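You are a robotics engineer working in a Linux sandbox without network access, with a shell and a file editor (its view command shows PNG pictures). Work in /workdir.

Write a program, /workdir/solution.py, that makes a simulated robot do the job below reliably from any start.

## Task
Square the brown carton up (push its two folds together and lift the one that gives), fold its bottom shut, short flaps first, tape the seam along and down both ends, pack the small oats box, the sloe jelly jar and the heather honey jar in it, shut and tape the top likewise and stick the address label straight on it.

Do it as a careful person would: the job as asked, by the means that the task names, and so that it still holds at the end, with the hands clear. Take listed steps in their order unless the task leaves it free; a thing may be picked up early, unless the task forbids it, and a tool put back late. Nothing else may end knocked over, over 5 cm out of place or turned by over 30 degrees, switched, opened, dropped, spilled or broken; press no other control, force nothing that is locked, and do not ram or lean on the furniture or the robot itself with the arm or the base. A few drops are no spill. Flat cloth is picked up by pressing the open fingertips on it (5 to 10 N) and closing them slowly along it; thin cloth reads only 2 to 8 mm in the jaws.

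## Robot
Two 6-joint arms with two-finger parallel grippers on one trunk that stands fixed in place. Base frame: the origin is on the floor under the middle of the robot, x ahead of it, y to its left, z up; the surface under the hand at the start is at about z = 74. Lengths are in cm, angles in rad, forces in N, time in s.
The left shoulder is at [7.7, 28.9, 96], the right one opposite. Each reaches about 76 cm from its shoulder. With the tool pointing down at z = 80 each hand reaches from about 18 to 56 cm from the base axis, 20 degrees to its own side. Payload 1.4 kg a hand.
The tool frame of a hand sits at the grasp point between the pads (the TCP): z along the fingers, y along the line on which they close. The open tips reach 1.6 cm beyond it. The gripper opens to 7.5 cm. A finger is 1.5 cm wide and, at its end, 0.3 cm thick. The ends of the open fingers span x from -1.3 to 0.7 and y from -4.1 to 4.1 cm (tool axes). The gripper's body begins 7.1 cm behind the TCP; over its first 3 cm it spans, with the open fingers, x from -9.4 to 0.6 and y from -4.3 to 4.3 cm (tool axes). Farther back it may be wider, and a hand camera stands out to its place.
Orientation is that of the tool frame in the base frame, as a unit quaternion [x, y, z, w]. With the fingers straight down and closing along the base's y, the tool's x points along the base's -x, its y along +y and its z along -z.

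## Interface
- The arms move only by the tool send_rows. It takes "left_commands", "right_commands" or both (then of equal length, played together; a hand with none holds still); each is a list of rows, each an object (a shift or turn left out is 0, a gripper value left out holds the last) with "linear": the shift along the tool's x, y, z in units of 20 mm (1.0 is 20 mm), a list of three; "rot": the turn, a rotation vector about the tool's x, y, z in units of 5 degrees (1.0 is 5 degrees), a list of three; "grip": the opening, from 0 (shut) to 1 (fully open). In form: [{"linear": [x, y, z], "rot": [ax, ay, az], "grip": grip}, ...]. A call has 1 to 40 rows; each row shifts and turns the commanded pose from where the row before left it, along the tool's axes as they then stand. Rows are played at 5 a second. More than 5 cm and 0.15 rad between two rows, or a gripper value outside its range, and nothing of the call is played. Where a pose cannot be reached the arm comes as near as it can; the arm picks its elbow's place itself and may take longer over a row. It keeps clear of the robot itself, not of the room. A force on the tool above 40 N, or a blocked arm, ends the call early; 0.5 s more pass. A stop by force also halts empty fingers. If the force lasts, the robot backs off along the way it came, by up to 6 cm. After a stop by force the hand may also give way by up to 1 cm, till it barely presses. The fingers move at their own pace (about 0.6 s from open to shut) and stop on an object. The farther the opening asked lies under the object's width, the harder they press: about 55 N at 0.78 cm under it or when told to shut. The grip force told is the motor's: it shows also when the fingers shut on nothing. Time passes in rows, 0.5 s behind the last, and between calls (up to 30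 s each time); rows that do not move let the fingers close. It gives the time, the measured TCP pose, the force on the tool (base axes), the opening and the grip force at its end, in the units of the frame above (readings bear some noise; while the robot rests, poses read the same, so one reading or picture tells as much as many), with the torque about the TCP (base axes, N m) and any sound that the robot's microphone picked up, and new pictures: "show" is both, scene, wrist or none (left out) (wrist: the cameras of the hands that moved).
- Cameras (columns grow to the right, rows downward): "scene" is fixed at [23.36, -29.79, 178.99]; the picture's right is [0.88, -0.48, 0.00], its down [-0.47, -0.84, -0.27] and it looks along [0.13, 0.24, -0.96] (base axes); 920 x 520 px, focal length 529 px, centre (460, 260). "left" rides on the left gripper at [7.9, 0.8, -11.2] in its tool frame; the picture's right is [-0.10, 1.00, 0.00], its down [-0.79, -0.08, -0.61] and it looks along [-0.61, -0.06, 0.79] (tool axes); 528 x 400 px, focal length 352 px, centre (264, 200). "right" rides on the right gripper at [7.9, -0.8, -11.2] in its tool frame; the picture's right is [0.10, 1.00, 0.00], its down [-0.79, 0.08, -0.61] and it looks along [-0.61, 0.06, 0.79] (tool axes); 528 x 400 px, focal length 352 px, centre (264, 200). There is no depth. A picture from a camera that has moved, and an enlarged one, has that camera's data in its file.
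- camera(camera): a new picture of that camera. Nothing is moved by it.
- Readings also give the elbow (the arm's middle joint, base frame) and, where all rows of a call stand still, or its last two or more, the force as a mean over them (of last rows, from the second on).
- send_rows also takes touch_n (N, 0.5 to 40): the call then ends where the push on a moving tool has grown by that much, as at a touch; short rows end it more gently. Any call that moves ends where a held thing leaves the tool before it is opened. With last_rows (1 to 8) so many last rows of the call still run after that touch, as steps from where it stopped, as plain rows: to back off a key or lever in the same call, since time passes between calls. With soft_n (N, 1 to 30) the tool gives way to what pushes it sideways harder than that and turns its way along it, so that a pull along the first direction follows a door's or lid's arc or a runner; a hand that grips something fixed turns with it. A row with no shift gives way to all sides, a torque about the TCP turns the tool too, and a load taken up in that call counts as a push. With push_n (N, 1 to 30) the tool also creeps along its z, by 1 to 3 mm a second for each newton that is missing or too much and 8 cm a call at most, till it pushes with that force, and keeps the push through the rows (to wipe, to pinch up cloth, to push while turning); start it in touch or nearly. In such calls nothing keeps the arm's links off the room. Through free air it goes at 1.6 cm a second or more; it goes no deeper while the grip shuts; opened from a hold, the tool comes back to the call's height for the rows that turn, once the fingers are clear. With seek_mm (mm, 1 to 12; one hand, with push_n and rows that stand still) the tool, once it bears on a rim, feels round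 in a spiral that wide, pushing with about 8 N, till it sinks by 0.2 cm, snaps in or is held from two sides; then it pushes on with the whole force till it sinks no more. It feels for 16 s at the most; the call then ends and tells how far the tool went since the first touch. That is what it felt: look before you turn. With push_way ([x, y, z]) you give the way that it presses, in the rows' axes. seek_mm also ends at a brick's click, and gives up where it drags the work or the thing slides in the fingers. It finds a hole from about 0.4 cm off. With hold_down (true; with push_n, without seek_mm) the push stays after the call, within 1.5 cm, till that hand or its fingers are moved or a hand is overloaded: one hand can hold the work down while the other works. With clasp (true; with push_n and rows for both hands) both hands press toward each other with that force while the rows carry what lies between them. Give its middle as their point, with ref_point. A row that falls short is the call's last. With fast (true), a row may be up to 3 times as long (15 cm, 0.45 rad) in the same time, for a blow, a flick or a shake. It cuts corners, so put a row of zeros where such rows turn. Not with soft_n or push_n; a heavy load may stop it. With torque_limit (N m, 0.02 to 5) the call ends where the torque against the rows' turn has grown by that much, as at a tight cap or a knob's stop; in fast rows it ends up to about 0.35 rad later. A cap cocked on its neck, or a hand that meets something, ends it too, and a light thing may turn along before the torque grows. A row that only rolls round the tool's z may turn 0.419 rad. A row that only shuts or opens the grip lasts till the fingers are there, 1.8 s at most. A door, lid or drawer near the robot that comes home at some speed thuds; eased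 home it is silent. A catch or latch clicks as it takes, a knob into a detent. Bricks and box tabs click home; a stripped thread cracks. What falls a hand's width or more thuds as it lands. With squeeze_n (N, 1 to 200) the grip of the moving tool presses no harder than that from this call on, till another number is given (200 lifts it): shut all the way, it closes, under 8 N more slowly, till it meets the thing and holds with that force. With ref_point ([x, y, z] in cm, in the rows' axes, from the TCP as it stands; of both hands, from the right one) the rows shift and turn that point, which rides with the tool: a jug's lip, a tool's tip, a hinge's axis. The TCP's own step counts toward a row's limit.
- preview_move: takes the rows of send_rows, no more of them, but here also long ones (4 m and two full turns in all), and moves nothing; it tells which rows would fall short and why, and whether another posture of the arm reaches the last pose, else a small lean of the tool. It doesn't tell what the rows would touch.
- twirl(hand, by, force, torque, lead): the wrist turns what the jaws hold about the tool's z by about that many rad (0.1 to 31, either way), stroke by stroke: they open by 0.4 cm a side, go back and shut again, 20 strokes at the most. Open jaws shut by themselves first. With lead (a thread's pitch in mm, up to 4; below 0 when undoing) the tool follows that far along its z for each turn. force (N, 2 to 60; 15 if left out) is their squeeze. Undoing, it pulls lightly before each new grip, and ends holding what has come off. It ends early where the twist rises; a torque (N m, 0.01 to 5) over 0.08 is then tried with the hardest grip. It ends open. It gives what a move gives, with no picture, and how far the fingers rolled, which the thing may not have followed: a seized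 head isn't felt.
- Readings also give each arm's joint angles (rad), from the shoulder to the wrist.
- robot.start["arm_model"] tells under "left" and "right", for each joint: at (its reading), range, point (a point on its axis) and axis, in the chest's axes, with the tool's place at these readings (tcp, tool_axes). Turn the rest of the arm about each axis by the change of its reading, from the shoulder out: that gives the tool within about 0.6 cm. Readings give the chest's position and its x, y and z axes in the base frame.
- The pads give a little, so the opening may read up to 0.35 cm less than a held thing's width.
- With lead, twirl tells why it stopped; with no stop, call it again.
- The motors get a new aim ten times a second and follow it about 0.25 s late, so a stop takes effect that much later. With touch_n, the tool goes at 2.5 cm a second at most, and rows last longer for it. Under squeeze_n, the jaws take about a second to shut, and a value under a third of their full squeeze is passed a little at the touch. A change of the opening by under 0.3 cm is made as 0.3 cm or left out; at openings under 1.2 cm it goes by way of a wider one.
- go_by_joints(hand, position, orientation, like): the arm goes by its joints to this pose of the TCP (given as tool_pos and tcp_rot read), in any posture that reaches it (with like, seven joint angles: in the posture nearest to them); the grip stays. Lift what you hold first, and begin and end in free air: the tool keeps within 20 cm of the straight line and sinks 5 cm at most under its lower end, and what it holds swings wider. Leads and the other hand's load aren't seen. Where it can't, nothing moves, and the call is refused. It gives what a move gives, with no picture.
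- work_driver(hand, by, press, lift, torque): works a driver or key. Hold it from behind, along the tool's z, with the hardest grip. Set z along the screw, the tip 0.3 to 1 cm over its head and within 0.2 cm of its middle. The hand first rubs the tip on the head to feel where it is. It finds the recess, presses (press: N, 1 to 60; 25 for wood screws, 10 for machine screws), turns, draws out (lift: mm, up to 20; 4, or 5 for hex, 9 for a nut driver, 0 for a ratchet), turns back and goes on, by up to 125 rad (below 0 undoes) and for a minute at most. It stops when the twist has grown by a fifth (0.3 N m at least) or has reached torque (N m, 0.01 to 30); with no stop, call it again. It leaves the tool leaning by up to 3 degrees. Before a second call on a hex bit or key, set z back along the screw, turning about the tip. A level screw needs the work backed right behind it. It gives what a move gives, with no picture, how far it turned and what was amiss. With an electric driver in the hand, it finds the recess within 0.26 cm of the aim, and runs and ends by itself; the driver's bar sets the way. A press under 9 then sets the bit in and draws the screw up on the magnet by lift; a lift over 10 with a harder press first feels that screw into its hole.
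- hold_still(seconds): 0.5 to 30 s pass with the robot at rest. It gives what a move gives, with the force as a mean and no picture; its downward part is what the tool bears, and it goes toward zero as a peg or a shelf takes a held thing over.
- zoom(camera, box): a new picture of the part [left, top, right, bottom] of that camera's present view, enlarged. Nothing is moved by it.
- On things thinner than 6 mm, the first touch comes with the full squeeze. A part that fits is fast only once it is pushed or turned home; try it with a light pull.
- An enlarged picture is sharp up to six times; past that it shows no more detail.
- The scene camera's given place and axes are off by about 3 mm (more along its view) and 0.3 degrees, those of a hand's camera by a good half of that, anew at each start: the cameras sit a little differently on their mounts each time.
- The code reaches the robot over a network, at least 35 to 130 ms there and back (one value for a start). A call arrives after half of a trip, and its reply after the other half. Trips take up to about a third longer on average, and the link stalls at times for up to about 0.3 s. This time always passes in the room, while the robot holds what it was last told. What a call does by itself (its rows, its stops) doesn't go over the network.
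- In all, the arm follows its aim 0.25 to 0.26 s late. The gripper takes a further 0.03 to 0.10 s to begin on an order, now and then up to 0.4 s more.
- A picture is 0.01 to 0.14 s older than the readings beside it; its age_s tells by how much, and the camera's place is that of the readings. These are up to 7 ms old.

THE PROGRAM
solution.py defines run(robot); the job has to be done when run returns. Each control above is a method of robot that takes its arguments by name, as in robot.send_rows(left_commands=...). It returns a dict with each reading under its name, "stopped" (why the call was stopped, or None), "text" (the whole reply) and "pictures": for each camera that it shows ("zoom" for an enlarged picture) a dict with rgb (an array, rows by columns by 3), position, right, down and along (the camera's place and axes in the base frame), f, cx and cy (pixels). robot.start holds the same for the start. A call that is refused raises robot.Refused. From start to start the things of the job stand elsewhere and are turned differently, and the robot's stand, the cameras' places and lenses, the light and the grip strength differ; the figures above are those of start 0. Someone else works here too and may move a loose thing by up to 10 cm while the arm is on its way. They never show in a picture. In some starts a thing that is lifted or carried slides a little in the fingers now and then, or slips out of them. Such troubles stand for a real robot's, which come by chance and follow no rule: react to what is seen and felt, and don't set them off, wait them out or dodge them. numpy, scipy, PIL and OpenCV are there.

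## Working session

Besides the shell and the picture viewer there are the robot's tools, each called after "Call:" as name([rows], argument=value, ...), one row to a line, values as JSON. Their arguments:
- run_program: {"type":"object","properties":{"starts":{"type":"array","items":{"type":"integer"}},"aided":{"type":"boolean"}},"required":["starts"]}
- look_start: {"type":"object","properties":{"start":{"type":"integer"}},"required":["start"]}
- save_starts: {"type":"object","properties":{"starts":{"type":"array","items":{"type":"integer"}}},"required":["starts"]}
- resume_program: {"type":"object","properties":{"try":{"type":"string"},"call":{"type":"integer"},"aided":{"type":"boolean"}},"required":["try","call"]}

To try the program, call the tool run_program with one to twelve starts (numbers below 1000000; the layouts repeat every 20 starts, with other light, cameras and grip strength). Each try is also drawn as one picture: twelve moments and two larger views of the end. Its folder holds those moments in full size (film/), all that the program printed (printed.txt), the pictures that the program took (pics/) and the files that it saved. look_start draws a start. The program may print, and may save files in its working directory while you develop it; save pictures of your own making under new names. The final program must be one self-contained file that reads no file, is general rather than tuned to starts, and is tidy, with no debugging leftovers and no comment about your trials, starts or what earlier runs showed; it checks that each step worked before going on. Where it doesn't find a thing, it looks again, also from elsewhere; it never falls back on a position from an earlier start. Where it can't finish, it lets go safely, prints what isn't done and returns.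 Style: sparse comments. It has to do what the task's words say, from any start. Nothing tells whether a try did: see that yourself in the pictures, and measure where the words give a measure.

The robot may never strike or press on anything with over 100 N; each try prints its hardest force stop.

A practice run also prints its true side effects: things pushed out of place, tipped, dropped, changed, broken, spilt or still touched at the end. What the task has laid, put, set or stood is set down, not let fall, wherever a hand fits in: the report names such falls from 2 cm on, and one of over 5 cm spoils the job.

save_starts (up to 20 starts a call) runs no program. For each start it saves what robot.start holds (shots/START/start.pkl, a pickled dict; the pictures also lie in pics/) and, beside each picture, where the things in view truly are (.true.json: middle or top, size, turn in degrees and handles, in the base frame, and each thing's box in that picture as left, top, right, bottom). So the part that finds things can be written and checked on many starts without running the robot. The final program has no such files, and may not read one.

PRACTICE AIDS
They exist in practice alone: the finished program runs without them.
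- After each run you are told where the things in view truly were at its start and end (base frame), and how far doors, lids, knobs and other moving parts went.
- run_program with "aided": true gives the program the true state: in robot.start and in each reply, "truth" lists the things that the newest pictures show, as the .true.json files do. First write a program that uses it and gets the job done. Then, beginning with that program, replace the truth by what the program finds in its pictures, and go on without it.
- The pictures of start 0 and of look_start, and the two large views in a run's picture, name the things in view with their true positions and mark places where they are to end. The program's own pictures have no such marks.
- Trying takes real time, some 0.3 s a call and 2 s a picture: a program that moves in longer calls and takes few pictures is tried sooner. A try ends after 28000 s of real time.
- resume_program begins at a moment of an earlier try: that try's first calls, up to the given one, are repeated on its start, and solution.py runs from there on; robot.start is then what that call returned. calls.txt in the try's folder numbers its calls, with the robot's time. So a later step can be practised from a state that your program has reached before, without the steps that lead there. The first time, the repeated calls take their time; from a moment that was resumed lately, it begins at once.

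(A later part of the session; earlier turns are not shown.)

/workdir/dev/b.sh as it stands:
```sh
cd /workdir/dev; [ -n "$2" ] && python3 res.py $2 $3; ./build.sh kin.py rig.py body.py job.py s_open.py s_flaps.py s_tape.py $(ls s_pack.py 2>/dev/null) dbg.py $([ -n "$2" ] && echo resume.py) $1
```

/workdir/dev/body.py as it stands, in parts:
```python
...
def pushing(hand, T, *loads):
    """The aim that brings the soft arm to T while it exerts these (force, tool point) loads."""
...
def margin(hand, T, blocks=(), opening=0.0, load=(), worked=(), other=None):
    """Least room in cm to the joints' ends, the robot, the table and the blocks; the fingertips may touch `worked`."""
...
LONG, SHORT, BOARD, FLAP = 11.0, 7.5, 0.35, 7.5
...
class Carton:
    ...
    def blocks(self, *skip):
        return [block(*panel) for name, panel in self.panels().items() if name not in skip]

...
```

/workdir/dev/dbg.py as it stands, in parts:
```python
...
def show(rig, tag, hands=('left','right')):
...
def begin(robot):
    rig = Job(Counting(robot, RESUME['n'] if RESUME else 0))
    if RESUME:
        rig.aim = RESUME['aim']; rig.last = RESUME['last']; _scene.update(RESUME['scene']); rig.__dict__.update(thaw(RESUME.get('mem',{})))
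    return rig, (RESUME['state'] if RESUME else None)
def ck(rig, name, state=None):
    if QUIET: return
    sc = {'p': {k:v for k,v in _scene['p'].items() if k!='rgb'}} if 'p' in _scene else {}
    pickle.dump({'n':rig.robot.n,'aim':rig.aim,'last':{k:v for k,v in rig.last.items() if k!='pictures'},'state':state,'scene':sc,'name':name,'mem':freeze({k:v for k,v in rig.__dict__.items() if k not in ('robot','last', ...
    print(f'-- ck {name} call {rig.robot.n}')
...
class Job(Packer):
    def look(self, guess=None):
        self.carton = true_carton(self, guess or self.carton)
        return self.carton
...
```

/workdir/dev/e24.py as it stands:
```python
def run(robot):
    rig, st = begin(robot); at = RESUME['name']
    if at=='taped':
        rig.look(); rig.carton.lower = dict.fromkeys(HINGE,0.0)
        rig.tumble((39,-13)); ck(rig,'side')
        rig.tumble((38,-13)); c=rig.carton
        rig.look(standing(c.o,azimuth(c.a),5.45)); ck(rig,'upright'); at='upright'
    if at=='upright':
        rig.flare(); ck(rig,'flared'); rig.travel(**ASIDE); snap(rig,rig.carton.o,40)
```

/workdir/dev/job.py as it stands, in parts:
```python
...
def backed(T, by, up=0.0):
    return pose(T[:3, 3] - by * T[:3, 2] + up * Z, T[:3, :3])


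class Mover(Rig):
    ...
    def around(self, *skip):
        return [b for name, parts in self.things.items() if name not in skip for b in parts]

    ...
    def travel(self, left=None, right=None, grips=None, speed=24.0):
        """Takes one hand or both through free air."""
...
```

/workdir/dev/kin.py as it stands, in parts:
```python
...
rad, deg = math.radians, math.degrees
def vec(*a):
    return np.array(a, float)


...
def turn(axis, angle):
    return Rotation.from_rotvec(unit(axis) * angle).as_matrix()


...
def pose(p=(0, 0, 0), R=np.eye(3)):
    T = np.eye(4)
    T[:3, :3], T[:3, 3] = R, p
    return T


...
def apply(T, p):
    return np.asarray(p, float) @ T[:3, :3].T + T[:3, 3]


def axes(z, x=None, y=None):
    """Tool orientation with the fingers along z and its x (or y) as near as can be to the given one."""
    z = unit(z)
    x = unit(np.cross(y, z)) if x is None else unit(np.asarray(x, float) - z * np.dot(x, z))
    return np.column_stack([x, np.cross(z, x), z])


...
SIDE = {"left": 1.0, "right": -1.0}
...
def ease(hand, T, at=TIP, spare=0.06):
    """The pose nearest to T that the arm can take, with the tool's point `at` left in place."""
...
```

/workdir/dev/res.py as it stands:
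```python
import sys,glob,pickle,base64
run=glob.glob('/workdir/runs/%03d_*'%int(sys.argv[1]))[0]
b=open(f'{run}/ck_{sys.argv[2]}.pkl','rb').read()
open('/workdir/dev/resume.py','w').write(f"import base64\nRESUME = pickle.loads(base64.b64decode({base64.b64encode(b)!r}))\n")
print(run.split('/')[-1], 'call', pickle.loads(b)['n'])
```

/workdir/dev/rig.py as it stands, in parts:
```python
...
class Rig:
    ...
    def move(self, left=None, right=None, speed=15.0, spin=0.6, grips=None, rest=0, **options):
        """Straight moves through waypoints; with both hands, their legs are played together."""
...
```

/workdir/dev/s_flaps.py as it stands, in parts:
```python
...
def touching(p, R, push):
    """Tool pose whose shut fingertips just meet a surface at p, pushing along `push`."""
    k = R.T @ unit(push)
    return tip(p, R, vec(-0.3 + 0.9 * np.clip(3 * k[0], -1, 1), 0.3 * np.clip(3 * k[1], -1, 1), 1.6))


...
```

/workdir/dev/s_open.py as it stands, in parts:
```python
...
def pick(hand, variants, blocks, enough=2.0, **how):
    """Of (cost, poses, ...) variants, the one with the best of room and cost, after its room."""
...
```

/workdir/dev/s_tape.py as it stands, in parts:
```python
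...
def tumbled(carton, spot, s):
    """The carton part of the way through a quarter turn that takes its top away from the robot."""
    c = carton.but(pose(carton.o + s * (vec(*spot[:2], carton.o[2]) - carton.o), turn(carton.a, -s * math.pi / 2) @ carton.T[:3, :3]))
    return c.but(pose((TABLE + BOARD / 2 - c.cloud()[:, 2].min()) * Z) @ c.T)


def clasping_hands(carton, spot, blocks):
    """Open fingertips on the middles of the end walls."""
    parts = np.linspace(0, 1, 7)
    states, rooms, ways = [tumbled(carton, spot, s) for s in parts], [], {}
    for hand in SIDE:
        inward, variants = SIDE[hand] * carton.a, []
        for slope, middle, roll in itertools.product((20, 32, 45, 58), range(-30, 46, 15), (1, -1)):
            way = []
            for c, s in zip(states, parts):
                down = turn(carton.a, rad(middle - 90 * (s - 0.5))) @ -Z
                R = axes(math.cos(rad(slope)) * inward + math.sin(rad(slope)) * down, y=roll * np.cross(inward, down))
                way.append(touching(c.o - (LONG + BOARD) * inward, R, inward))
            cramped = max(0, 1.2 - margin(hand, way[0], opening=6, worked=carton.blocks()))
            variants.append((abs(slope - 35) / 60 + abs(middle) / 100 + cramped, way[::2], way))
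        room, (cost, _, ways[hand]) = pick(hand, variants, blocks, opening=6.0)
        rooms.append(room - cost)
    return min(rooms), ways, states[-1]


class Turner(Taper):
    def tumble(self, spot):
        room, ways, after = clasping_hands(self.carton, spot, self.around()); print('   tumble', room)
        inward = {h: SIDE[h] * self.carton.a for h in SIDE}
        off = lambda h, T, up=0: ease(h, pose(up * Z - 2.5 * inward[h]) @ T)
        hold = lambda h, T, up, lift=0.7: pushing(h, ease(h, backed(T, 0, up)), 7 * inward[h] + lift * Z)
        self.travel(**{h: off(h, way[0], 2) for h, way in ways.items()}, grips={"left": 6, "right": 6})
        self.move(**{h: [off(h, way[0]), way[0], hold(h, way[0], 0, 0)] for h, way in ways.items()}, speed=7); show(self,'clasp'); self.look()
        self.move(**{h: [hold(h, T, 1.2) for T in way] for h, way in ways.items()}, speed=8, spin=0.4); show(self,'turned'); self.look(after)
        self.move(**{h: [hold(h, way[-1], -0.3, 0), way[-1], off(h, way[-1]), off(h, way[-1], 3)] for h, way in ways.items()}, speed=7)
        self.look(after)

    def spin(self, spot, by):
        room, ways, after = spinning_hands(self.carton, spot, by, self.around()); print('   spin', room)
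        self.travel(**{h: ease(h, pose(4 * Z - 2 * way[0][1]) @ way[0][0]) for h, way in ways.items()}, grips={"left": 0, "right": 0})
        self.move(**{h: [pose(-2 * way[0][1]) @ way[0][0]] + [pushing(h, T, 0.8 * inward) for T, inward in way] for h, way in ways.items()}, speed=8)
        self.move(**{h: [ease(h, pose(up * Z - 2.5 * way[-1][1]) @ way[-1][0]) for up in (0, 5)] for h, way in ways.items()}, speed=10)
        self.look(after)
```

```bash
cd /workdir; ls runs/070_start27/film | head -20; cat runs/070_start27/calls.txt | sed -n '198,215p' | cut -c1-150; cat dev/mont.py | head -20; cat dev/crop.py
```

```text
00_89s.png
01_110s.png
02_132s.png
03_157s.png
04_196s.png
05_233s.png
06_285s.png
07_338s.png
08_353s.png
09_368s.png
10_377s.png
11_404s.png
198 345.8 s camera
199 345.9 s camera
200 351.0 s send_rows
201 352.9 s send_rows
202 353.0 s camera
203 358.9 s send_rows
204 358.9 s camera
205 361.8 s send_rows
206 361.9 s camera
207 365.9 s send_rows
208 367.9 s send_rows
209 367.9 s camera
210 373.8 s send_rows
211 373.9 s camera
212 376.8 s send_rows
213 376.8 s camera
214 376.9 s camera
215 393.5 s send_rows
import sys, glob, os
from PIL import Image, ImageDraw
# mont.py out cols width files...
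out, cols, w = sys.argv[1], int(sys.argv[2]), int(sys.argv[3])
fs = sys.argv[4:]
ims = [Image.open(f).convert('RGB') for f in fs]
h = max(int(i.height * w / i.width) for i in ims if i.width/i.height>1.5) if any(i.width/i.height>1.5 for i in ims) else max(int(i.height * w / i.width) for i in ims)
M = Image.new('RGB', (cols * w, h * ((len(ims) + cols - 1) // cols)))
for k, (i, f) in enumerate(zip(ims, fs)):
    s = min(w / i.width, h / i.height)
    i = i.resize((int(i.width * s), int(i.height * s)), Image.LANCZOS)
    d = ImageDraw.Draw(i); d.rectangle([0,0,7*len(os.path.basename(f)),12],fill=(0,0,0)); d.text((2, 0), os.path.basename(f)[:-4], fill=(255, 255, 0))
    M.paste(i, ((k % cols) * w, (k // cols) * h))
M.save(f'/workdir/pics/{out}.jpg', quality=88)
print(M.size)
# crop.py x y z span cols idx... : crops of the latest run's scene pictures round a point
exec(open('/workdir/dev/tools.py').read())
R=os.environ.get('RUN') and glob.glob('/workdir/runs/%03d_*'%int(os.environ['RUN']))[0] or latest()
c=np.array(sys.argv[1:4],float); span=float(sys.argv[4]); cols=int(sys.argv[5])
fs=sorted([f for f in glob.glob(R+'/pics/*.png') if f.endswith(('scene.png','zoom.png'))])
idx=[int(i) for i in sys.argv[6:]] or range(len(fs))
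ims=[]; W=min(500,1500//cols)
for i in idx:
    p=load(fs[i]); u,v=project(p,c); k=p['f']/((c-p['position'])@p['along'])*span/2
    im=cv2.warpAffine(p['rgb'],np.array([[W/2/k,0,W/2-u*W/2/k],[0,W/2/k,W/2-v*W/2/k]]),(W,W),flags=cv2.INTER_CUBIC)
    cv2.putText(im,f'{i} '+os.path.basename(fs[i])[:-4],(3,14),0,0.5,(255,255,0)); ims.append(im)
while len(ims)%cols: ims.append(0*ims[0])
save(np.vstack([np.hstack(ims[i:i+cols]) for i in range(0,len(ims),cols)])); print(len(fs),[os.path.basename(f)[:3] for f in fs])
```

```bash
cd /workdir/dev; python3 crop.py 40 -14 86 42 4 1 2 4 5
```

```text
12 ['233', '234', '237', '239', '241', '244', '246', '248', '249', '252', '254', '256']
```

View /workdir/pics/z.jpg

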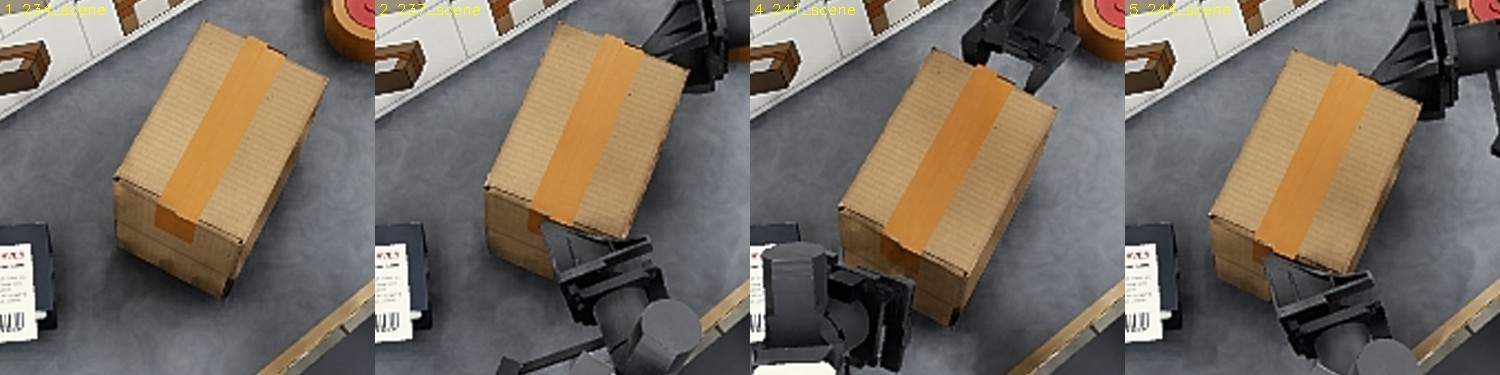

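```bash
cd /workdir/dev; python3 - <<'EOF'
s=open('s_tape.py').read()
a=s.index('def clasping_hands'); b=s.index('    def spin(self')
s=s[:a]+'''def clasping_hands(carton, spot, blocks):
    """Fingertips on the end walls, at places from which the carton hangs a quarter turn on."""
    parts = np.linspace(0, 1, 7)
    states, rooms, ways = [tumbled(carton, spot, s) for s in parts], [], {}
    pivot = vec(0, -5.3, -1.1) if carton.u[2] > 0.7 else vec(0, 0, -3.3)
    for hand in SIDE:
        inward, variants = SIDE[hand] * carton.a, []
        for slope, middle, roll in itertools.product((25, 38, 50), range(-30, 46, 15), (1, -1)):
            way = []
            for c, s in zip(states, parts):
                down = turn(carton.a, rad(middle - 70 * (s - 0.5))) @ -Z
                R = axes(math.cos(rad(slope)) * inward + math.sin(rad(slope)) * down, y=roll * np.cross(inward, down))
                way.append(touching(apply(c.T, pivot) - (LONG + BOARD) * inward, R, inward))
            cramped = max(0, 1.6 - min(margin(hand, way[k], worked=states[k].blocks()) for k in (0, 6)))
            variants.append((abs(slope - 35) / 60 + abs(middle) / 100 + cramped, way[::2], way))
        room, (cost, _, ways[hand]) = pick(hand, variants, blocks)
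        rooms.append(room - cost)
    return min(rooms), ways, states[-1]


class Turner(Taper):
    def tumble(self, spot):
        room, ways, after = clasping_hands(self.carton, spot, self.around()); print('   tumble', room)
        inward = {h: SIDE[h] * self.carton.a for h in SIDE}
        off = lambda h, T, up=0: ease(h, pose(up * Z - 2.5 * inward[h]) @ T)
        hold = lambda h, T, up, lift=0.7: pushing(h, ease(h, backed(T, 0, up)), 7 * inward[h] + lift * Z)
        self.travel(**{h: off(h, way[0], 2) for h, way in ways.items()}, grips={"left": 0, "right": 0})
        self.move(**{h: [off(h, way[0]), way[0], hold(h, way[0], 0, 0)] for h, way in ways.items()}, speed=7); show(self,'clasp'); self.look()
        for k in (0,2,4): self.move(**{h: [hold(h, T, 1.2) for T in way[k:k+3]] for h, way in ways.items()}, speed=8, spin=0.4); show(self,'turned'); self.look(after)
        self.move(**{h: [hold(h, way[-1], -0.3, 0), way[-1], off(h, way[-1]), off(h, way[-1], 3)] for h, way in ways.items()}, speed=7)
        self.look(after)

'''+s[b:]
open('s_tape.py','w').write(s)
s=open('e24.py').read().replace("ck(rig,'side')","ck(rig,'side')\n        if rig.carton.u[2]>0.7: return"); open('e24.py','w').write(s)
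EOF
./b.sh e24.py 68 taped
```

```text
068_start27 call 198
built
```

Call:
resume_program(try="068_start27", call=198, aided=true)

```text
start 27: the program ran to its end; ended at 403 s after 31 calls; force stops 0; side effects: none; picture: runs/071_start27/film.png
truly, at the start (base frame, cm): brown carton middle [38.3, -16.7, 74.2], turned -110.0 degrees; small oats box middle [46.3, 27.3, 75.8], turned 80.0 degrees; brown carton inside top [34.1, -15.2, 81.8], turned -110.0 degrees; sloe jelly jar middle [28.2, 15.1, 77.1], turned -118.0 degrees; heather honey jar middle [23.0, 27.1, 77.1], turned 69.0 degrees; address label middle [45.1, 9.6, 81.5], turned -124.0 degrees; brown carton left bottom flap middle [31.5, -10.5, 74.8], turned to 0.0 degrees (shut 90.0, open 0.0); brown carton front bottom flap middle [29.9, -13.7, 74.2], turned to 0.0 degrees (shut 90.0, open 0.0); brown carton left wall middle [39.5, -13.4, 74.8], turned to 2.0 degrees (shut 90.0, open 0.0); brown carton back bottom flap middle [24.8, -27.8, 75.1], turned to 0.0 degrees (shut 90.0, open 0.0); brown carton left top flap middle [47.5, -16.3, 74.8], turned to 0.0 degrees (shut 90.0, open 0.0); brown carton back wall middle [33.2, -30.8, 75.1], turned to 178.0 degrees (shut 90.0, open 0.0); brown carton front top flap middle [46.6, -19.7, 74.2], turned to 0.0 degrees (shut 90.0, open 0.0); label feeder middle [47.3, 8.1, 77.7], turned -124.0 degrees; brown carton back top flap middle [41.6, -33.8, 75.1], turned to 0.0 degrees (shut 90.0, open 0.0)
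truly, at the end (base frame, cm): brown carton middle [47.5, -11.6, 86.6], turned 114.0 degrees; small oats box middle [46.3, 27.3, 75.8], turned 80.0 degrees; brown carton inside top [40.5, -14.7, 91.1], turned 114.0 degrees; sloe jelly jar middle [28.2, 15.1, 77.1], turned -118.0 degrees; heather honey jar middle [23.0, 27.1, 77.1], turned 69.0 degrees; address label middle [45.1, 9.6, 81.5], turned -124.0 degrees; brown carton left bottom flap middle [43.4, -21.2, 91.2], turned to 91.3 degrees (shut 90.0, open 0.0); red tape gun middle [44.0, -53.6, 76.9], turned 21.0 degrees; brown carton left wall middle [44.8, -24.7, 86.6], turned to 87.9 degrees (shut 90.0, open 0.0); brown carton back bottom flap middle [36.7, -15.8, 91.7], turned to 90.4 degrees (shut 90.0, open 0.0); brown carton back wall middle [33.2, -17.3, 86.6], turned to 92.1 degrees (shut 90.0, open 0.0); label feeder middle [47.3, 8.1, 77.7], turned -124.0 degrees; brown carton left top flap middle [44.8, -24.7, 78.1], turned to -0.1 degrees (shut 90.0, open 0.0); brown carton front bottom flap middle [44.0, -13.2, 91.7], turned to 90.4 degrees (shut 90.0, open 0.0); brown carton right wall middle [35.9, -4.2, 86.6], turned to 87.9 degrees (shut 90.0, open 0.0)
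truly, parts that move: brown carton left bottom flap turns from 90 (shut) to 0 (open) degrees: 0 at the start, 0 to 91.6 on the way, 91.3 at the end; brown carton front bottom flap turns from 90 (shut) to 0 (open) degrees: 0 at the start, 0 to 90.4 on the way, 90.4 at the end; brown carton left wall turns from 90 (shut) to 0 (open) degrees: 2 at the start, 2 to 87.9 on the way, 87.9 at the end; brown carton back bottom flap turns from 90 (shut) to 0 (open) degrees: 0 at the start, 0 to 90.5 on the way, 90.4 at the end; brown carton left top flap turns from 90 (shut) to 0 (open) degrees: 0 at the start, -0.1 to 0 on the way, -0.1 at the end; brown carton back wall turns from 90 (shut) to 0 (open) degrees: 178 at the start, 92.1 to 178 on the way, 92.1 at the end; brown carton front top flap turns from 90 (shut) to 0 (open) degrees: 0 at the start, 0 to 15 on the way, 6.3 at the end; brown carton back top flap turns from 90 (shut) to 0 (open) degrees: 0 at the start, -11.4 to 0.9 on the way, -0.6 at the end
mble 1.3
[353.0] clasp | l [31.3 -9.6 86.8] e[-0.2  2.1 -1.8] r5.4 F[-3  7  1] w0.00 | r [ 41.  -33.7  86. ] e[ 1.2 -1.5  0.6] r4.9 F[ 3 -6  1] w0.00 // the right forearm leant on something, up to 5 N // stops so far: 1
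   o[ 41.4 -19.4  86.6] yaw113  th87.9 fB=90 kB=90 lB=92 rB=95
[355.3] turned | l [30.6 -8.3 93.7] e[-0.7  1.1 -1.8] r3.4 F[-1  0 -2] w0.00 | r [ 39.9 -29.9  92.8] e[ 0.6 -0.2 -0.2] r2.1 F[ 2 -2 -1] w0.00 // stops so far: 1
   o[ 40.3 -16.5  86.6] yaw115  th88.0 fB=90 kB=90 lB=92 rB=95
[357.4] turned | l [32.1 -6.2 95.8] e[-0.3  0.1  0.3] r1.1 F[ 1 -1  0] w0.00 | r [ 40.  -26.6  94.2] e[0.1 0.1 0. ] r1.0 F[-1  0 -1] w0.00 // stops so far: 1
   o[ 40.1 -16.1  86.6] yaw114  th88.0 fB=90 kB=90 rB=95
[359.5] turned | l [33.8 -2.7 91.2] e[-0.2 -0.   0.7] r1.7 F[ 1 -1  1] w0.00 | r [ 41.9 -22.8  93.8] e[0.2 0.4 3.3] r4.9 F[-4 -1  7] w0.00 // stops so far: 1
   o[ 40.2 -15.9  86.6] yaw114  th88.0 fB=90 kB=90 lB=91 rB=95
   o[ 40.2 -16.   86.6] yaw114  th88.0 fB=90 kB=90 lB=91 rB=95
-- ck side call 210
   tumble 0.7769601868380265
[367.4] clasp | l [34.4 -4.1 91.5] e[-0.7  3.5 -2.1] r8.0 F[-3  8 -2] w0.00 | r [ 44.5 -27.8  90. ] e[ 1.  -1.4 -0.4] r3.9 F[ 2 -5 -1] w0.00 // stops so far: 1
   o[ 40.  -15.6  86.6] yaw114  th88.0 fB=90 kB=90 lB=91 rB=95
[369.8] turned | l [36.4 -5.6 96.5] e[-0.6  0.3 -0.7] r0.8 F[-2 -1 -1] w0.00 | r [ 44.1 -24.4  93.9] e[-0.2  0.1 -0.2] r1.0 F[-2  2 -1] w0.00 // stops so far: 1
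   o[ 39.7 -14.9  86.6] yaw113  th88.0 fB=90 kB=90 lB=91 rB=95
[371.9] turned | l [37.6 -3.4 93.8] e[-0.6  0.3  0.4] r1.1 F[-2  1  0] w0.00 | r [ 45.  -22.6  93.5] e[0.3 0.1 1.9] r3.6 F[-1  0  2] w0.00 // stops so far: 1
   o[ 39.7 -14.8  86.6] yaw113  th88.0 fB=90 kB=90 lB=91 rB=95
[373.9] turned | l [39.  -2.5 92. ] e[ 1.  -0.8  6.2] r11.0 F[-3  8 14] w0.00 | r [ 47.3 -21.4  93.4] e[ 2.7 -0.2  8.3] r14.3 F[-1 -8 20] w0.00 // stops so far: 1
   o[ 41.3 -14.1  86.4] yaw113  th88.1 fB=90 kB=90 lB=91 rB=96 fT=14 kT=-11
   o[ 41.6 -13.9  86.5] yaw114  th87.9 fB=90 kB=90 lB=91 rB=95 fT=15 kT=-4
   o[ 41.6 -13.9  86.4] yaw114  th87.9 fB=90 kB=90 lB=91 rB=95 fT=15 kT=-4
-- ck upright call 222
   flare [-3.9255260052627006, -2.0465467783573255]
[396.4] flared | l [30.5  1.5 93.1] e[-0.6  0.  -0.2] r1.0 F[ 1 -1  0] w0.00 | r [ 45.4 -29.5  94.9] e[0.1 0.4 0.8] r1.3 F[0 0 0] w0.00 // stops so far: 1
   o[ 40.3 -14.5  86.6] yaw113  th88.0 fB=90 kB=90 lB=91 rB=95 fT=6
   o[ 40.3 -14.5  86.6] yaw113  th88.0 fB=90 kB=90 lB=91 rB=95 fT=6
-- ck flared call 227
```

```bash
cd /workdir/dev; cat > e25.py <<'EOF'
def run(robot):
    rig, st = begin(robot); self=rig
    for slope,roll,F,w in ((35,1,7,0),(35,1,13,0),(15,1,7,0),(35,0,7,0),(55,1,7,0)):
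        c=rig.look(); inward = {h: SIDE[h] * c.a for h in SIDE}; P={}
        for h in SIDE:
            vs=[]
            for mid in (0,20,40,60,-20):
              for s in (1,-1):
                down=turn(c.a,rad(mid))@-Z; z=math.cos(rad(slope))*inward[h]+math.sin(rad(slope))*down; t=s*np.cross(inward[h],down)
                R=axes(z,y=t) if roll else axes(z,x=t)
                vs.append((abs(mid)/100,[touching(c.o-(LONG+BOARD)*inward[h],R,inward[h])]))
            room,(_,(P[h],))=pick(h,vs,rig.around()); print(h,round(room,1),c.T[:3,:3].T@P[h][:3,0],end=' ')
        print(slope,roll,F)
        off = lambda h, up=0: ease(h, pose(up * Z - 2.5 * inward[h]) @ P[h])
        hold = lambda h, up: pushing(h, ease(h, backed(P[h], 0, up)), F * inward[h])
        self.travel(**{h: off(h,1) for h in SIDE}, grips={"left": w, "right": w})
        self.move(**{h: [off(h), P[h], hold(h,0)] for h in SIDE}, speed=7); show(self,'clasp')
        self.move(**{h: hold(h,2.5) for h in SIDE}, speed=5); show(self,'up'); self.look()
        self.move(**{h: [hold(h,0),P[h],off(h)] for h in SIDE}, speed=7)
EOF
./b.sh e25.py 68 taped
```

```text
068_start27 call 198
built
```

Call:
resume_program(try="068_start27", call=198, aided=true)

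```text
start 27: the program ran to its end; ended at 424 s after 31 calls; force stops 0; side effects: none; picture: runs/072_start27/film.png
truly, at the start (base frame, cm): brown carton middle [38.3, -16.7, 74.2], turned -110.0 degrees; small oats box middle [46.3, 27.3, 75.8], turned 80.0 degrees; brown carton inside top [34.1, -15.2, 81.8], turned -110.0 degrees; sloe jelly jar middle [28.2, 15.1, 77.1], turned -118.0 degrees; heather honey jar middle [23.0, 27.1, 77.1], turned 69.0 degrees; address label middle [45.1, 9.6, 81.5], turned -124.0 degrees; brown carton left bottom flap middle [31.5, -10.5, 74.8], turned to 0.0 degrees (shut 90.0, open 0.0); brown carton front bottom flap middle [29.9, -13.7, 74.2], turned to 0.0 degrees (shut 90.0, open 0.0); brown carton left wall middle [39.5, -13.4, 74.8], turned to 2.0 degrees (shut 90.0, open 0.0); brown carton back bottom flap middle [24.8, -27.8, 75.1], turned to 0.0 degrees (shut 90.0, open 0.0); brown carton left top flap middle [47.5, -16.3, 74.8], turned to 0.0 degrees (shut 90.0, open 0.0); brown carton back wall middle [33.2, -30.8, 75.1], turned to 178.0 degrees (shut 90.0, open 0.0); brown carton front top flap middle [46.6, -19.7, 74.2], turned to 0.0 degrees (shut 90.0, open 0.0); label feeder middle [47.3, 8.1, 77.7], turned -124.0 degrees; brown carton back top flap middle [41.6, -33.8, 75.1], turned to 0.0 degrees (shut 90.0, open 0.0)
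truly, at the end (base frame, cm): brown carton middle [46.8, -14.8, 86.6], turned 124.0 degrees; small oats box middle [46.3, 27.3, 75.8], turned 80.0 degrees; brown carton inside top [40.4, -19.1, 91.1], turned 124.0 degrees; sloe jelly jar middle [28.2, 15.1, 77.1], turned -118.0 degrees; heather honey jar middle [23.0, 27.1, 77.1], turned 69.0 degrees; address label middle [45.1, 9.6, 81.5], turned -124.0 degrees; brown carton left wall middle [46.5, -28.2, 86.6], turned to 87.9 degrees (shut 90.0, open 0.0); brown carton right wall middle [34.0, -9.6, 86.6], turned to 87.9 degrees (shut 90.0, open 0.0); brown carton left bottom flap middle [44.5, -25.0, 91.3], turned to 91.1 degrees (shut 90.0, open 0.0); brown carton right bottom flap middle [36.0, -12.8, 91.0], turned to 94.3 degrees (shut 90.0, open 0.0); brown carton left top flap middle [46.5, -28.2, 78.2], turned to -0.1 degrees (shut 90.0, open 0.0); brown carton right top flap middle [34.0, -9.6, 78.2], turned to -0.0 degrees (shut 90.0, open 0.0); brown carton back bottom flap middle [36.9, -20.8, 91.7], turned to 90.4 degrees (shut 90.0, open 0.0); brown carton front bottom flap middle [43.6, -17.0, 91.7], turned to 90.3 degrees (shut 90.0, open 0.0); brown carton back wall middle [33.7, -23.0, 86.6], turned to 92.1 degrees (shut 90.0, open 0.0); brown carton back top flap middle [33.8, -22.9, 77.8], turned to 0.7 degrees (shut 90.0, open 0.0)
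truly, parts that move: brown carton left bottom flap turns from 90 (shut) to 0 (open) degrees: 0 at the start, 0 to 91.6 on the way, 91.1 at the end; brown carton front bottom flap turns from 90 (shut) to 0 (open) degrees: 0 at the start, 0 to 90.4 on the way, 90.3 at the end; brown carton left wall turns from 90 (shut) to 0 (open) degrees: 2 at the start, 2 to 87.9 on the way, 87.9 at the end; brown carton back bottom flap turns from 90 (shut) to 0 (open) degrees: 0 at the start, 0 to 90.5 on the way, 90.4 at the end; brown carton left top flap turns from 90 (shut) to 0 (open) degrees: 0 at the start, -0.1 to 0 on the way, -0.1 at the end; brown carton back wall turns from 90 (shut) to 0 (open) degrees: 178 at the start, 92.1 to 178 on the way, 92.1 at the end; brown carton front top flap turns from 90 (shut) to 0 (open) degrees: 0 at the start, 0 to 1.7 on the way, 1.2 at the end; brown carton back top flap turns from 90 (shut) to 0 (open) degrees: 0 at the start, 0 to 1.3 on the way, 0.7 at the end
t 2.0 [-0.57 -0.   -0.82] right -6.3 [-0.57 -0.53  0.63] 35 1 13
[359.3] clasp | l [36.2 -8.4 89.3] e[-1.5  3.5 -4.4] r10.7 F[-5 10  1] w0.00 | r [ 46.8 -30.9  85.2] e[ 1.6 -2.6 -1.6] r8.7 F[  7 -10  -3] w0.00 // stops so far: 1
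[360.6] up | l [37.5 -9.8 95.1] e[ 0.   1.9 -0.9] r3.8 F[-4 10  3] w0.00 | r [ 46.6 -31.   86.3] e[ 1.4 -2.7 -3.2] r9.4 F[  8 -12  -6] w0.00 // stops so far: 1
   o[ 41.1 -21.2  91.1] yaw115 [ 0.09  0.43 -0.9 ] th88.0 fB=90 kB=90 rB=94
   o[ 40.3 -19.3  86.5] yaw116  th88.0 fB=90 kB=90 lB=91 rB=94
left 2.0 [-0.26 -0.   -0.97] right -23.6 [ 0.26  0.84 -0.48] 15 1 7
   ! stop at 372.9 out of reach ['stops so far: 1']
[372.9] clasp | l [33.  -5.4 86.5] e[-0.4 -0.1  0. ] r1.2 F[0 1 2] w0.00 | r [ 47.1 -32.9  86.3] e[0.7 0.2 0.2] r0.5 F[1 0 0] w0.00 // right hand out of reach, approached as far as the arm can: row 3 (row 3: joint 5, 6 at its end (1 is at the shoulder); short by 0.2 cm and 0.07 rad) // stops so far: 1
   ! stop at 374.1 out of reach ['stops so far: 1']
[374.1] up | l [33.  -5.4 86.6] e[-0.4 -0.1  0. ] r1.1 F[-2  1  0] w0.00 | r [ 47.1 -32.6  86.5] e[0.7 0.2 0.2] r1.1 F[ 1 -1  0] w0.00 // right hand out of reach, approached as far as the arm can: row 2 (row 2: joint 5, 6 at its end (1 is at the shoulder); short by 0.2 cm and 0.105 rad) // stops so far: 1
   o[ 40.3 -19.3  86.5] yaw116  th88.0 fB=90 kB=90 lB=91 rB=94
   ! stop at 375.5 out of reach ['stops so far: 1']
   o[ 40.3 -19.3  86.5] yaw116  th88.0 fB=90 kB=90 lB=91 rB=94
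left 2.0 [ 0.  1. -0.] right -0.4 [0.   0.77 0.64] 35 0 7
   ! tight way 0.7 ('left', 'b-6:2.4') ('right', 'b-3:-0.6')
[410.8] clasp | l [34.7 -7.8 87.8] e[-0.8  2.4 -3.1] r7.6 F[-4  7  2] w0.00 | r [ 46.4 -30.2  87.5] e[ 1.8 -0.8  0.6] r5.8 F[ 3 -7  1] w0.00 // stops so far: 1
[411.9] up | l [34.7 -7.7 89.4] e[-0.8  2.3 -3.9] r7.9 F[-4  6 -2] w0.00 | r [ 46.2 -30.1  89.3] e[ 1.6 -0.7 -0.2] r5.5 F[ 4 -7 -2] w0.00 // stops so far: 1
   o[ 40. -19.  88.] yaw119  th87.9 fB=90 kB=90 lB=91 rB=94
   o[ 40.  -19.1  86.6] yaw120  th87.9 fB=90 kB=90 rB=94
left 2.0 [-0.82 -0.   -0.57] right 2.0 [-0.82 -0.19  0.54] 55 1 7
[420.6] clasp | l [33.3 -8.3 88.4] e[-2.4  3.1 -2.2] r9.0 F[-7 10  0] w0.00 | r [ 46.6 -29.7  87.4] e[ 2.3 -1.6 -1.1] r7.9 F[ 6 -8 -1] w0.00 // stops so far: 1
[421.8] up | l [33.4 -8.1 89.3] e[-2.2  3.2 -3.7] r9.9 F[-6  7 -1] w0.00 | r [ 46.5 -29.6  89.2] e[ 1.9 -1.4 -1.7] r6.8 F[ 2 -6 -2] w0.00 // stops so far: 1
   o[ 40.1 -18.8  87.1] yaw124 [-0.03  0.05 -1.  ] th87.9 fB=90 kB=90 rB=94
```

```bash
cd /workdir; head -8 runs/072_start27/printed.txt | cut -c1-260
```

```text
   o[ 41.5 -19.4  86.6] yaw114  th88.0 fB=90 kB=90 lB=92
left 2.0 [-0.57  0.   -0.82] right -5.1 [-0.58 -0.53  0.63] 35 1 7
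[352.2] clasp | l [36.1 -7.4 87.8] e[-1.3  2.4 -2.4] r6.6 F[-4  6  1] w0.00 | r [ 46.4 -31.1  86.3] e[ 0.7 -1.3 -0.8] r3.5 F[ 2 -4  0] w0.00 // stops so far: 1
[353.4] up | l [36.1 -7.4 89.2] e[-1.2  2.4 -3.3] r7.2 F[-3  5 -3] w0.00 | r [ 46.4 -31.   88.7] e[ 0.8 -1.3 -0.9] r3.9 F[ 6 -7 -1] w0.00 // stops so far: 1
   o[ 41.  -19.2  86.7] yaw115  th87.9 fB=90 kB=90 rB=95
   o[ 41.  -19.3  86.6] yaw115  th88.0 fB=90 kB=90 lB=91 rB=95
left 2.0 [-0.57 -0.   -0.82] right -6.3 [-0.57 -0.53  0.63] 35 1 13
[359.3] clasp | l [36.2 -8.4 89.3] e[-1.5  3.5 -4.4] r10.7 F[-5 10  1] w0.00 | r [ 46.8 -30.9  85.2] e[ 1.6 -2.6 -1.6] r8.7 F[  7 -10  -3] w0.00 // stops so far: 1
```

```bash
cd /workdir/dev; python3 - <<'EOF'
s=open('s_tape.py').read()
s=s.replace("for slope, middle, roll in itertools.product((25, 38, 50), range(-30, 46, 15), (1, -1)):","for slope, middle, roll in itertools.product((25, 35, 45), range(-30, 46, 15), (0, 45, 135, 180, -45, -135)):")
s=s.replace("R = axes(math.cos(rad(slope)) * inward + math.sin(rad(slope)) * down, y=roll * np.cross(inward, down))","R = axes(math.cos(rad(slope)) * inward + math.sin(rad(slope)) * down, x=np.cross(inward, down)) @ turn(Z, rad(roll))")
s=s.replace("variants.append((abs(slope - 35) / 60 + abs(middle) / 100 + cramped, way[::2], way))","variants.append((slope / 60 + abs(middle) / 100 + abs(math.sin(rad(roll))) + cramped, way[::2], way))")
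s=s.replace("7 * inward[h] + lift * Z","11 * inward[h] + lift * Z")
s=s.replace("print('   tumble', room)","print('   tumble', room, *[self.carton.T[:3,:3].T@w[0][:3,k] for w in ways.values() for k in (2,0)])")
open('s_tape.py','w').write(s)
s=open('e24.py').read().replace("if rig.carton.u[2]>0.7: return","if rig.carton.o[2]>84: return"); open('e24.py','w').write(s)
EOF
./b.sh e24.py 68 taped
```

```text
068_start27 call 198
built
```

Call:
resume_program(try="068_start27", call=198, aided=true)

```text
start 27: the program ran to its end; ended at 417 s after 31 calls; force stops 0; side effects: parcel back top is still touched; picture: runs/073_start27/film.png
truly, at the start (base frame, cm): brown carton middle [38.3, -16.7, 74.2], turned -110.0 degrees; small oats box middle [46.3, 27.3, 75.8], turned 80.0 degrees; brown carton inside top [34.1, -15.2, 81.8], turned -110.0 degrees; sloe jelly jar middle [28.2, 15.1, 77.1], turned -118.0 degrees; heather honey jar middle [23.0, 27.1, 77.1], turned 69.0 degrees; address label middle [45.1, 9.6, 81.5], turned -124.0 degrees; brown carton left bottom flap middle [31.5, -10.5, 74.8], turned to 0.0 degrees (shut 90.0, open 0.0); brown carton front bottom flap middle [29.9, -13.7, 74.2], turned to 0.0 degrees (shut 90.0, open 0.0); brown carton left wall middle [39.5, -13.4, 74.8], turned to 2.0 degrees (shut 90.0, open 0.0); brown carton back bottom flap middle [24.8, -27.8, 75.1], turned to 0.0 degrees (shut 90.0, open 0.0); brown carton left top flap middle [47.5, -16.3, 74.8], turned to 0.0 degrees (shut 90.0, open 0.0); brown carton back wall middle [33.2, -30.8, 75.1], turned to 178.0 degrees (shut 90.0, open 0.0); brown carton front top flap middle [46.6, -19.7, 74.2], turned to 0.0 degrees (shut 90.0, open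 0.0); label feeder middle [47.3, 8.1, 77.7], turned -124.0 degrees; brown carton back top flap middle [41.6, -33.8, 75.1], turned to 0.0 degrees (shut 90.0, open 0.0)
truly, at the end (base frame, cm): brown carton middle [35.1, -6.3, 74.7], turned 35.0 degrees; small oats box middle [46.3, 27.3, 75.8], turned 80.0 degrees; sloe jelly jar middle [28.2, 15.1, 77.1], turned -118.0 degrees; heather honey jar middle [23.0, 27.1, 77.1], turned 69.0 degrees; address label middle [45.1, 9.6, 81.5], turned -124.0 degrees; brown carton left top flap middle [21.1, -5.1, 81.6], turned to 1.4 degrees (shut 90.0, open 0.0); brown carton back top flap middle [29.7, 2.3, 89.1], turned to 1.8 degrees (shut 90.0, open 0.0); brown carton right top flap middle [37.9, 6.2, 81.7], turned to 30.9 degrees (shut 90.0, open 0.0); label feeder middle [47.3, 8.1, 77.7], turned -124.0 degrees; brown carton right wall middle [44.1, 0.9, 82.3], turned to 87.8 degrees (shut 90.0, open 0.0); brown carton left wall middle [25.9, -12.1, 82.3], turned to 87.8 degrees (shut 90.0, open 0.0); brown carton back wall middle [34.9, -4.9, 90.0], turned to 92.2 degrees (shut 90.0, open 0.0); brown carton front top flap middle [30.0, 1.0, 74.2], turned to 4.2 degrees (shut 90.0, open 0.0); brown carton right bottom flap middle [43.6, -5.0, 82.8], turned to 92.5 degrees (shut 90.0, open 0.0); brown carton back bottom flap middle [37.9, -9.3, 86.6], turned to 90.3 degrees (shut 90.0, open 0.0); brown carton front bottom flap middle [37.9, -10.1, 78.9], turned to 90.2 degrees (shut 90.0, open 0.0)
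truly, parts that move: brown carton left bottom flap turns from 90 (shut) to 0 (open) degrees: 0 at the start, 0 to 91.6 on the way, 90.8 at the end; brown carton front bottom flap turns from 90 (shut) to 0 (open) degrees: 0 at the start, 0 to 90.4 on the way, 90.2 at the end; brown carton left wall turns from 90 (shut) to 0 (open) degrees: 2 at the start, 2 to 87.9 on the way, 87.8 at the end; brown carton back bottom flap turns from 90 (shut) to 0 (open) degrees: 0 at the start, 0 to 90.5 on the way, 90.3 at the end; brown carton left top flap turns from 90 (shut) to 0 (open) degrees: 0 at the start, 0 to 1.5 on the way, 1.4 at the end; brown carton back wall turns from 90 (shut) to 0 (open) degrees: 178 at the start, 92.1 to 178 on the way, 92.2 at the end; brown carton front top flap turns from 90 (shut) to 0 (open) degrees: 0 at the start, 0 to 6.6 on the way, 4.2 at the end; brown carton back top flap turns from 90 (shut) to 0 (open) degrees: 0 at the start, -1.3 to 1.9 on the way, 1.8 at the end
yaw117 [-0.65 -0.3  -0.7 ] th88.0 fB=90 kB=90 rB=95
[359.5] turned | l [34.3 -2.5 91.7] e[-1.9  2.6 -2.7] r10.4 F[-5 11  4] w0.00 | r [ 45.1 -25.   90.7] e[ 3.  -2.4  0.6] r9.6 F[ 2 -8  2] w0.00 // stops so far: 1
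   o[ 42.5 -12.1  86. ] yaw122 [-0.75 -0.47 -0.46] th87.9 fB=90 kB=90 rB=94 fT=7
   o[ 39.5 -13.   81.9] yaw119 [-0.87 -0.49 -0.  ] th87.9 fB=90 kB=90 rB=94
-- ck side call 210
   tumble 0.09289321881345258 [0.82 0.57 0.05] [ 0.   -0.09  1.  ] [-0.71  0.12  0.7 ] [-0.5   0.61 -0.62]
[371.3] clasp | l [30.2 -3.8 83.9] e[-1.3  3.6 -4.5] r11.0 F[-5 10  0] w0.00 | r [ 42.2 -26.1  82.2] e[ 2.4 -2.1 -0. ] r8.9 F[ 4 -8  1] w0.00 // the right forearm leant on something, up to 24 N // stops so far: 1
   o[ 39.5 -12.8  82.8] yaw119 [-0.87 -0.49 -0.  ] th88.0 fB=90 kB=90 rB=94
[373.8] turned | l [31.9 -3.8 89.9] e[-0.7  2.7 -3.5] r8.1 F[-6  9  1] w0.00 | r [ 42.1 -26.   85.6] e[ 2.1 -2.9 -2.5] r11.9 F[ 3 -8 -4] w0.00 // stops so far: 1
   o[ 40.2 -13.   85.8] yaw115 [-0.76 -0.48  0.44] th87.9 fB=90 kB=90 rB=94
[375.9] turned | l [33.4 -4.5 92.7] e[-0.7  0.3  0.2] r1.2 F[-1  1  1] w0.00 | r [ 40.8 -22.1  89.5] e[ 0.  -0.1  0.3] r1.7 F[-3  0 -2] w0.00 // stops so far: 1
   o[39.9 -9.7 82.9] yaw89 [-0.61  0.01  0.79] th88.0 kB=90 lB=91 rB=93 rT=8
[378.0] turned | l [33.5 -5.  92.6] e[-1.9 -1.9  4.8] r11.6 F[-8 -1 10] w0.00 | r [ 43.7 -21.8  86. ] e[ 0.2 -0.9  0.2] r2.0 F[-5 -2  1] w0.00 // stops so far: 1
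   o[39.5 -9.4 83.3] yaw87 [-0.61  0.06  0.79] th88.0 fB=90 kB=90 lB=91 rT=22
   o[33.7 -4.6 83.2] yaw37 [-0.56  0.74  0.37] th87.9 fB=90 kB=90 rB=93 rT=25
   o[33.7 -4.6 83.2] yaw37 [-0.56  0.74  0.37] th87.9 fB=90 kB=90 rB=93 rT=25
-- ck upright call 222
   flare [-1.5551964072652227, -1.4251681031903218]
   ! tight way 0.1 ('left', 'b-11:-1.3') ('right', 'b-8:-0.9')
   ! stop at 412.3 out of reach ['stops so far: 1']
   ! stop at 414.9 out of reach ['stops so far: 1']
[414.9] flared | l [31.7  8.8 90.2] e[-0.   0.9  0.4] r9.5 F[-12  -6  18] w0.00 | r [19.8  0.6 88.4] e[-0.7  1.1 -0.1] r8.3 F[ 3  2 12] w0.00 // right hand out of reach, approached as far as the arm can: row 10 (row 10: the arm would meet the robot's body; short by 0.8 cm and 0.017 rad) // stops so far: 1
   o[35.  -5.6 82.2] yaw36 [-0.58  0.81 -0.08] th87.9 fB=90 kB=90 rB=92 fT=4 rT=31
   ! stop at 415.9 out of reach ['stops so far: 1']
   o[35.  -5.6 82.2] yaw36 [-0.58  0.81 -0.08] th87.9 fB=90 kB=90 rB=92 fT=4 rT=31
-- ck flared call 227
   ! stop at 417.1 out of reach ['stops so far: 1']
```

```bash
cd /workdir; head -10 runs/073_start27/printed.txt | cut -c1-230; cd dev; python3 crop.py 40 -14 86 48 5 2 3 4 5 6 7 8 9 10 11
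```

```text
   o[ 41.5 -19.4  86.6] yaw114  th88.0 fB=90 kB=90 lB=92
   tumble -4.1104897268789085 [ 0.71  0.4  -0.58] [-0.    0.82  0.57] [-0.71  0.64 -0.3 ] [-0.5  -0.15  0.85]
[353.0] clasp | l [ 30.6 -10.7  88. ] e[-0.2  3.6 -3. ] r9.8 F[-6 11  1] w0.00 | r [ 41.2 -33.8  85.9] e[ 2.  -2.4  0.7] r7.5 F[  5 -10   0] w0.00 // the right forearm leant on something, up to 6 N // stops so far: 1
   o[ 41.4 -19.6  86.6] yaw115  th88.0 fB=90 kB=90 lB=92 rB=95
[355.3] turned | l [31.1 -8.2 94.1] e[-0.4  3.9 -4.8] r12.1 F[-5 10 -2] w0.00 | r [ 40.7 -31.4  91.9] e[ 1.9 -2.4 -1.1] r7.9 F[  5 -10  -2] w0.00 // stops so far: 1
   o[ 40.7 -17.5  89.1] yaw115 [-0.48 -0.2  -0.85] th87.9 fB=90 kB=90 rB=95
[357.4] turned | l [32.7 -5.4 94.8] e[-0.9  3.6 -5. ] r12.2 F[-3  9  0] w0.00 | r [ 41.9 -28.6  93. ] e[ 2.  -2.5 -1.1] r8.5 F[ 2 -9  0] w0.00 // stops so far: 1
   o[ 41.1 -15.1  88.6] yaw117 [-0.65 -0.3  -0.7 ] th88.0 fB=90 kB=90 rB=95
[359.5] turned | l [34.3 -2.5 91.7] e[-1.9  2.6 -2.7] r10.4 F[-5 11  4] w0.00 | r [ 45.1 -25.   90.7] e[ 3.  -2.4  0.6] r9.6 F[ 2 -8  2] w0.00 // stops so far: 1
   o[ 42.5 -12.1  86. ] yaw122 [-0.75 -0.47 -0.46] th87.9 fB=90 kB=90 rB=94 fT=7
16 ['234', '235', '238', '240', '242', '244', '246', '249', '251', '253', '255', '257', '258', '262', '264', '266']
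```

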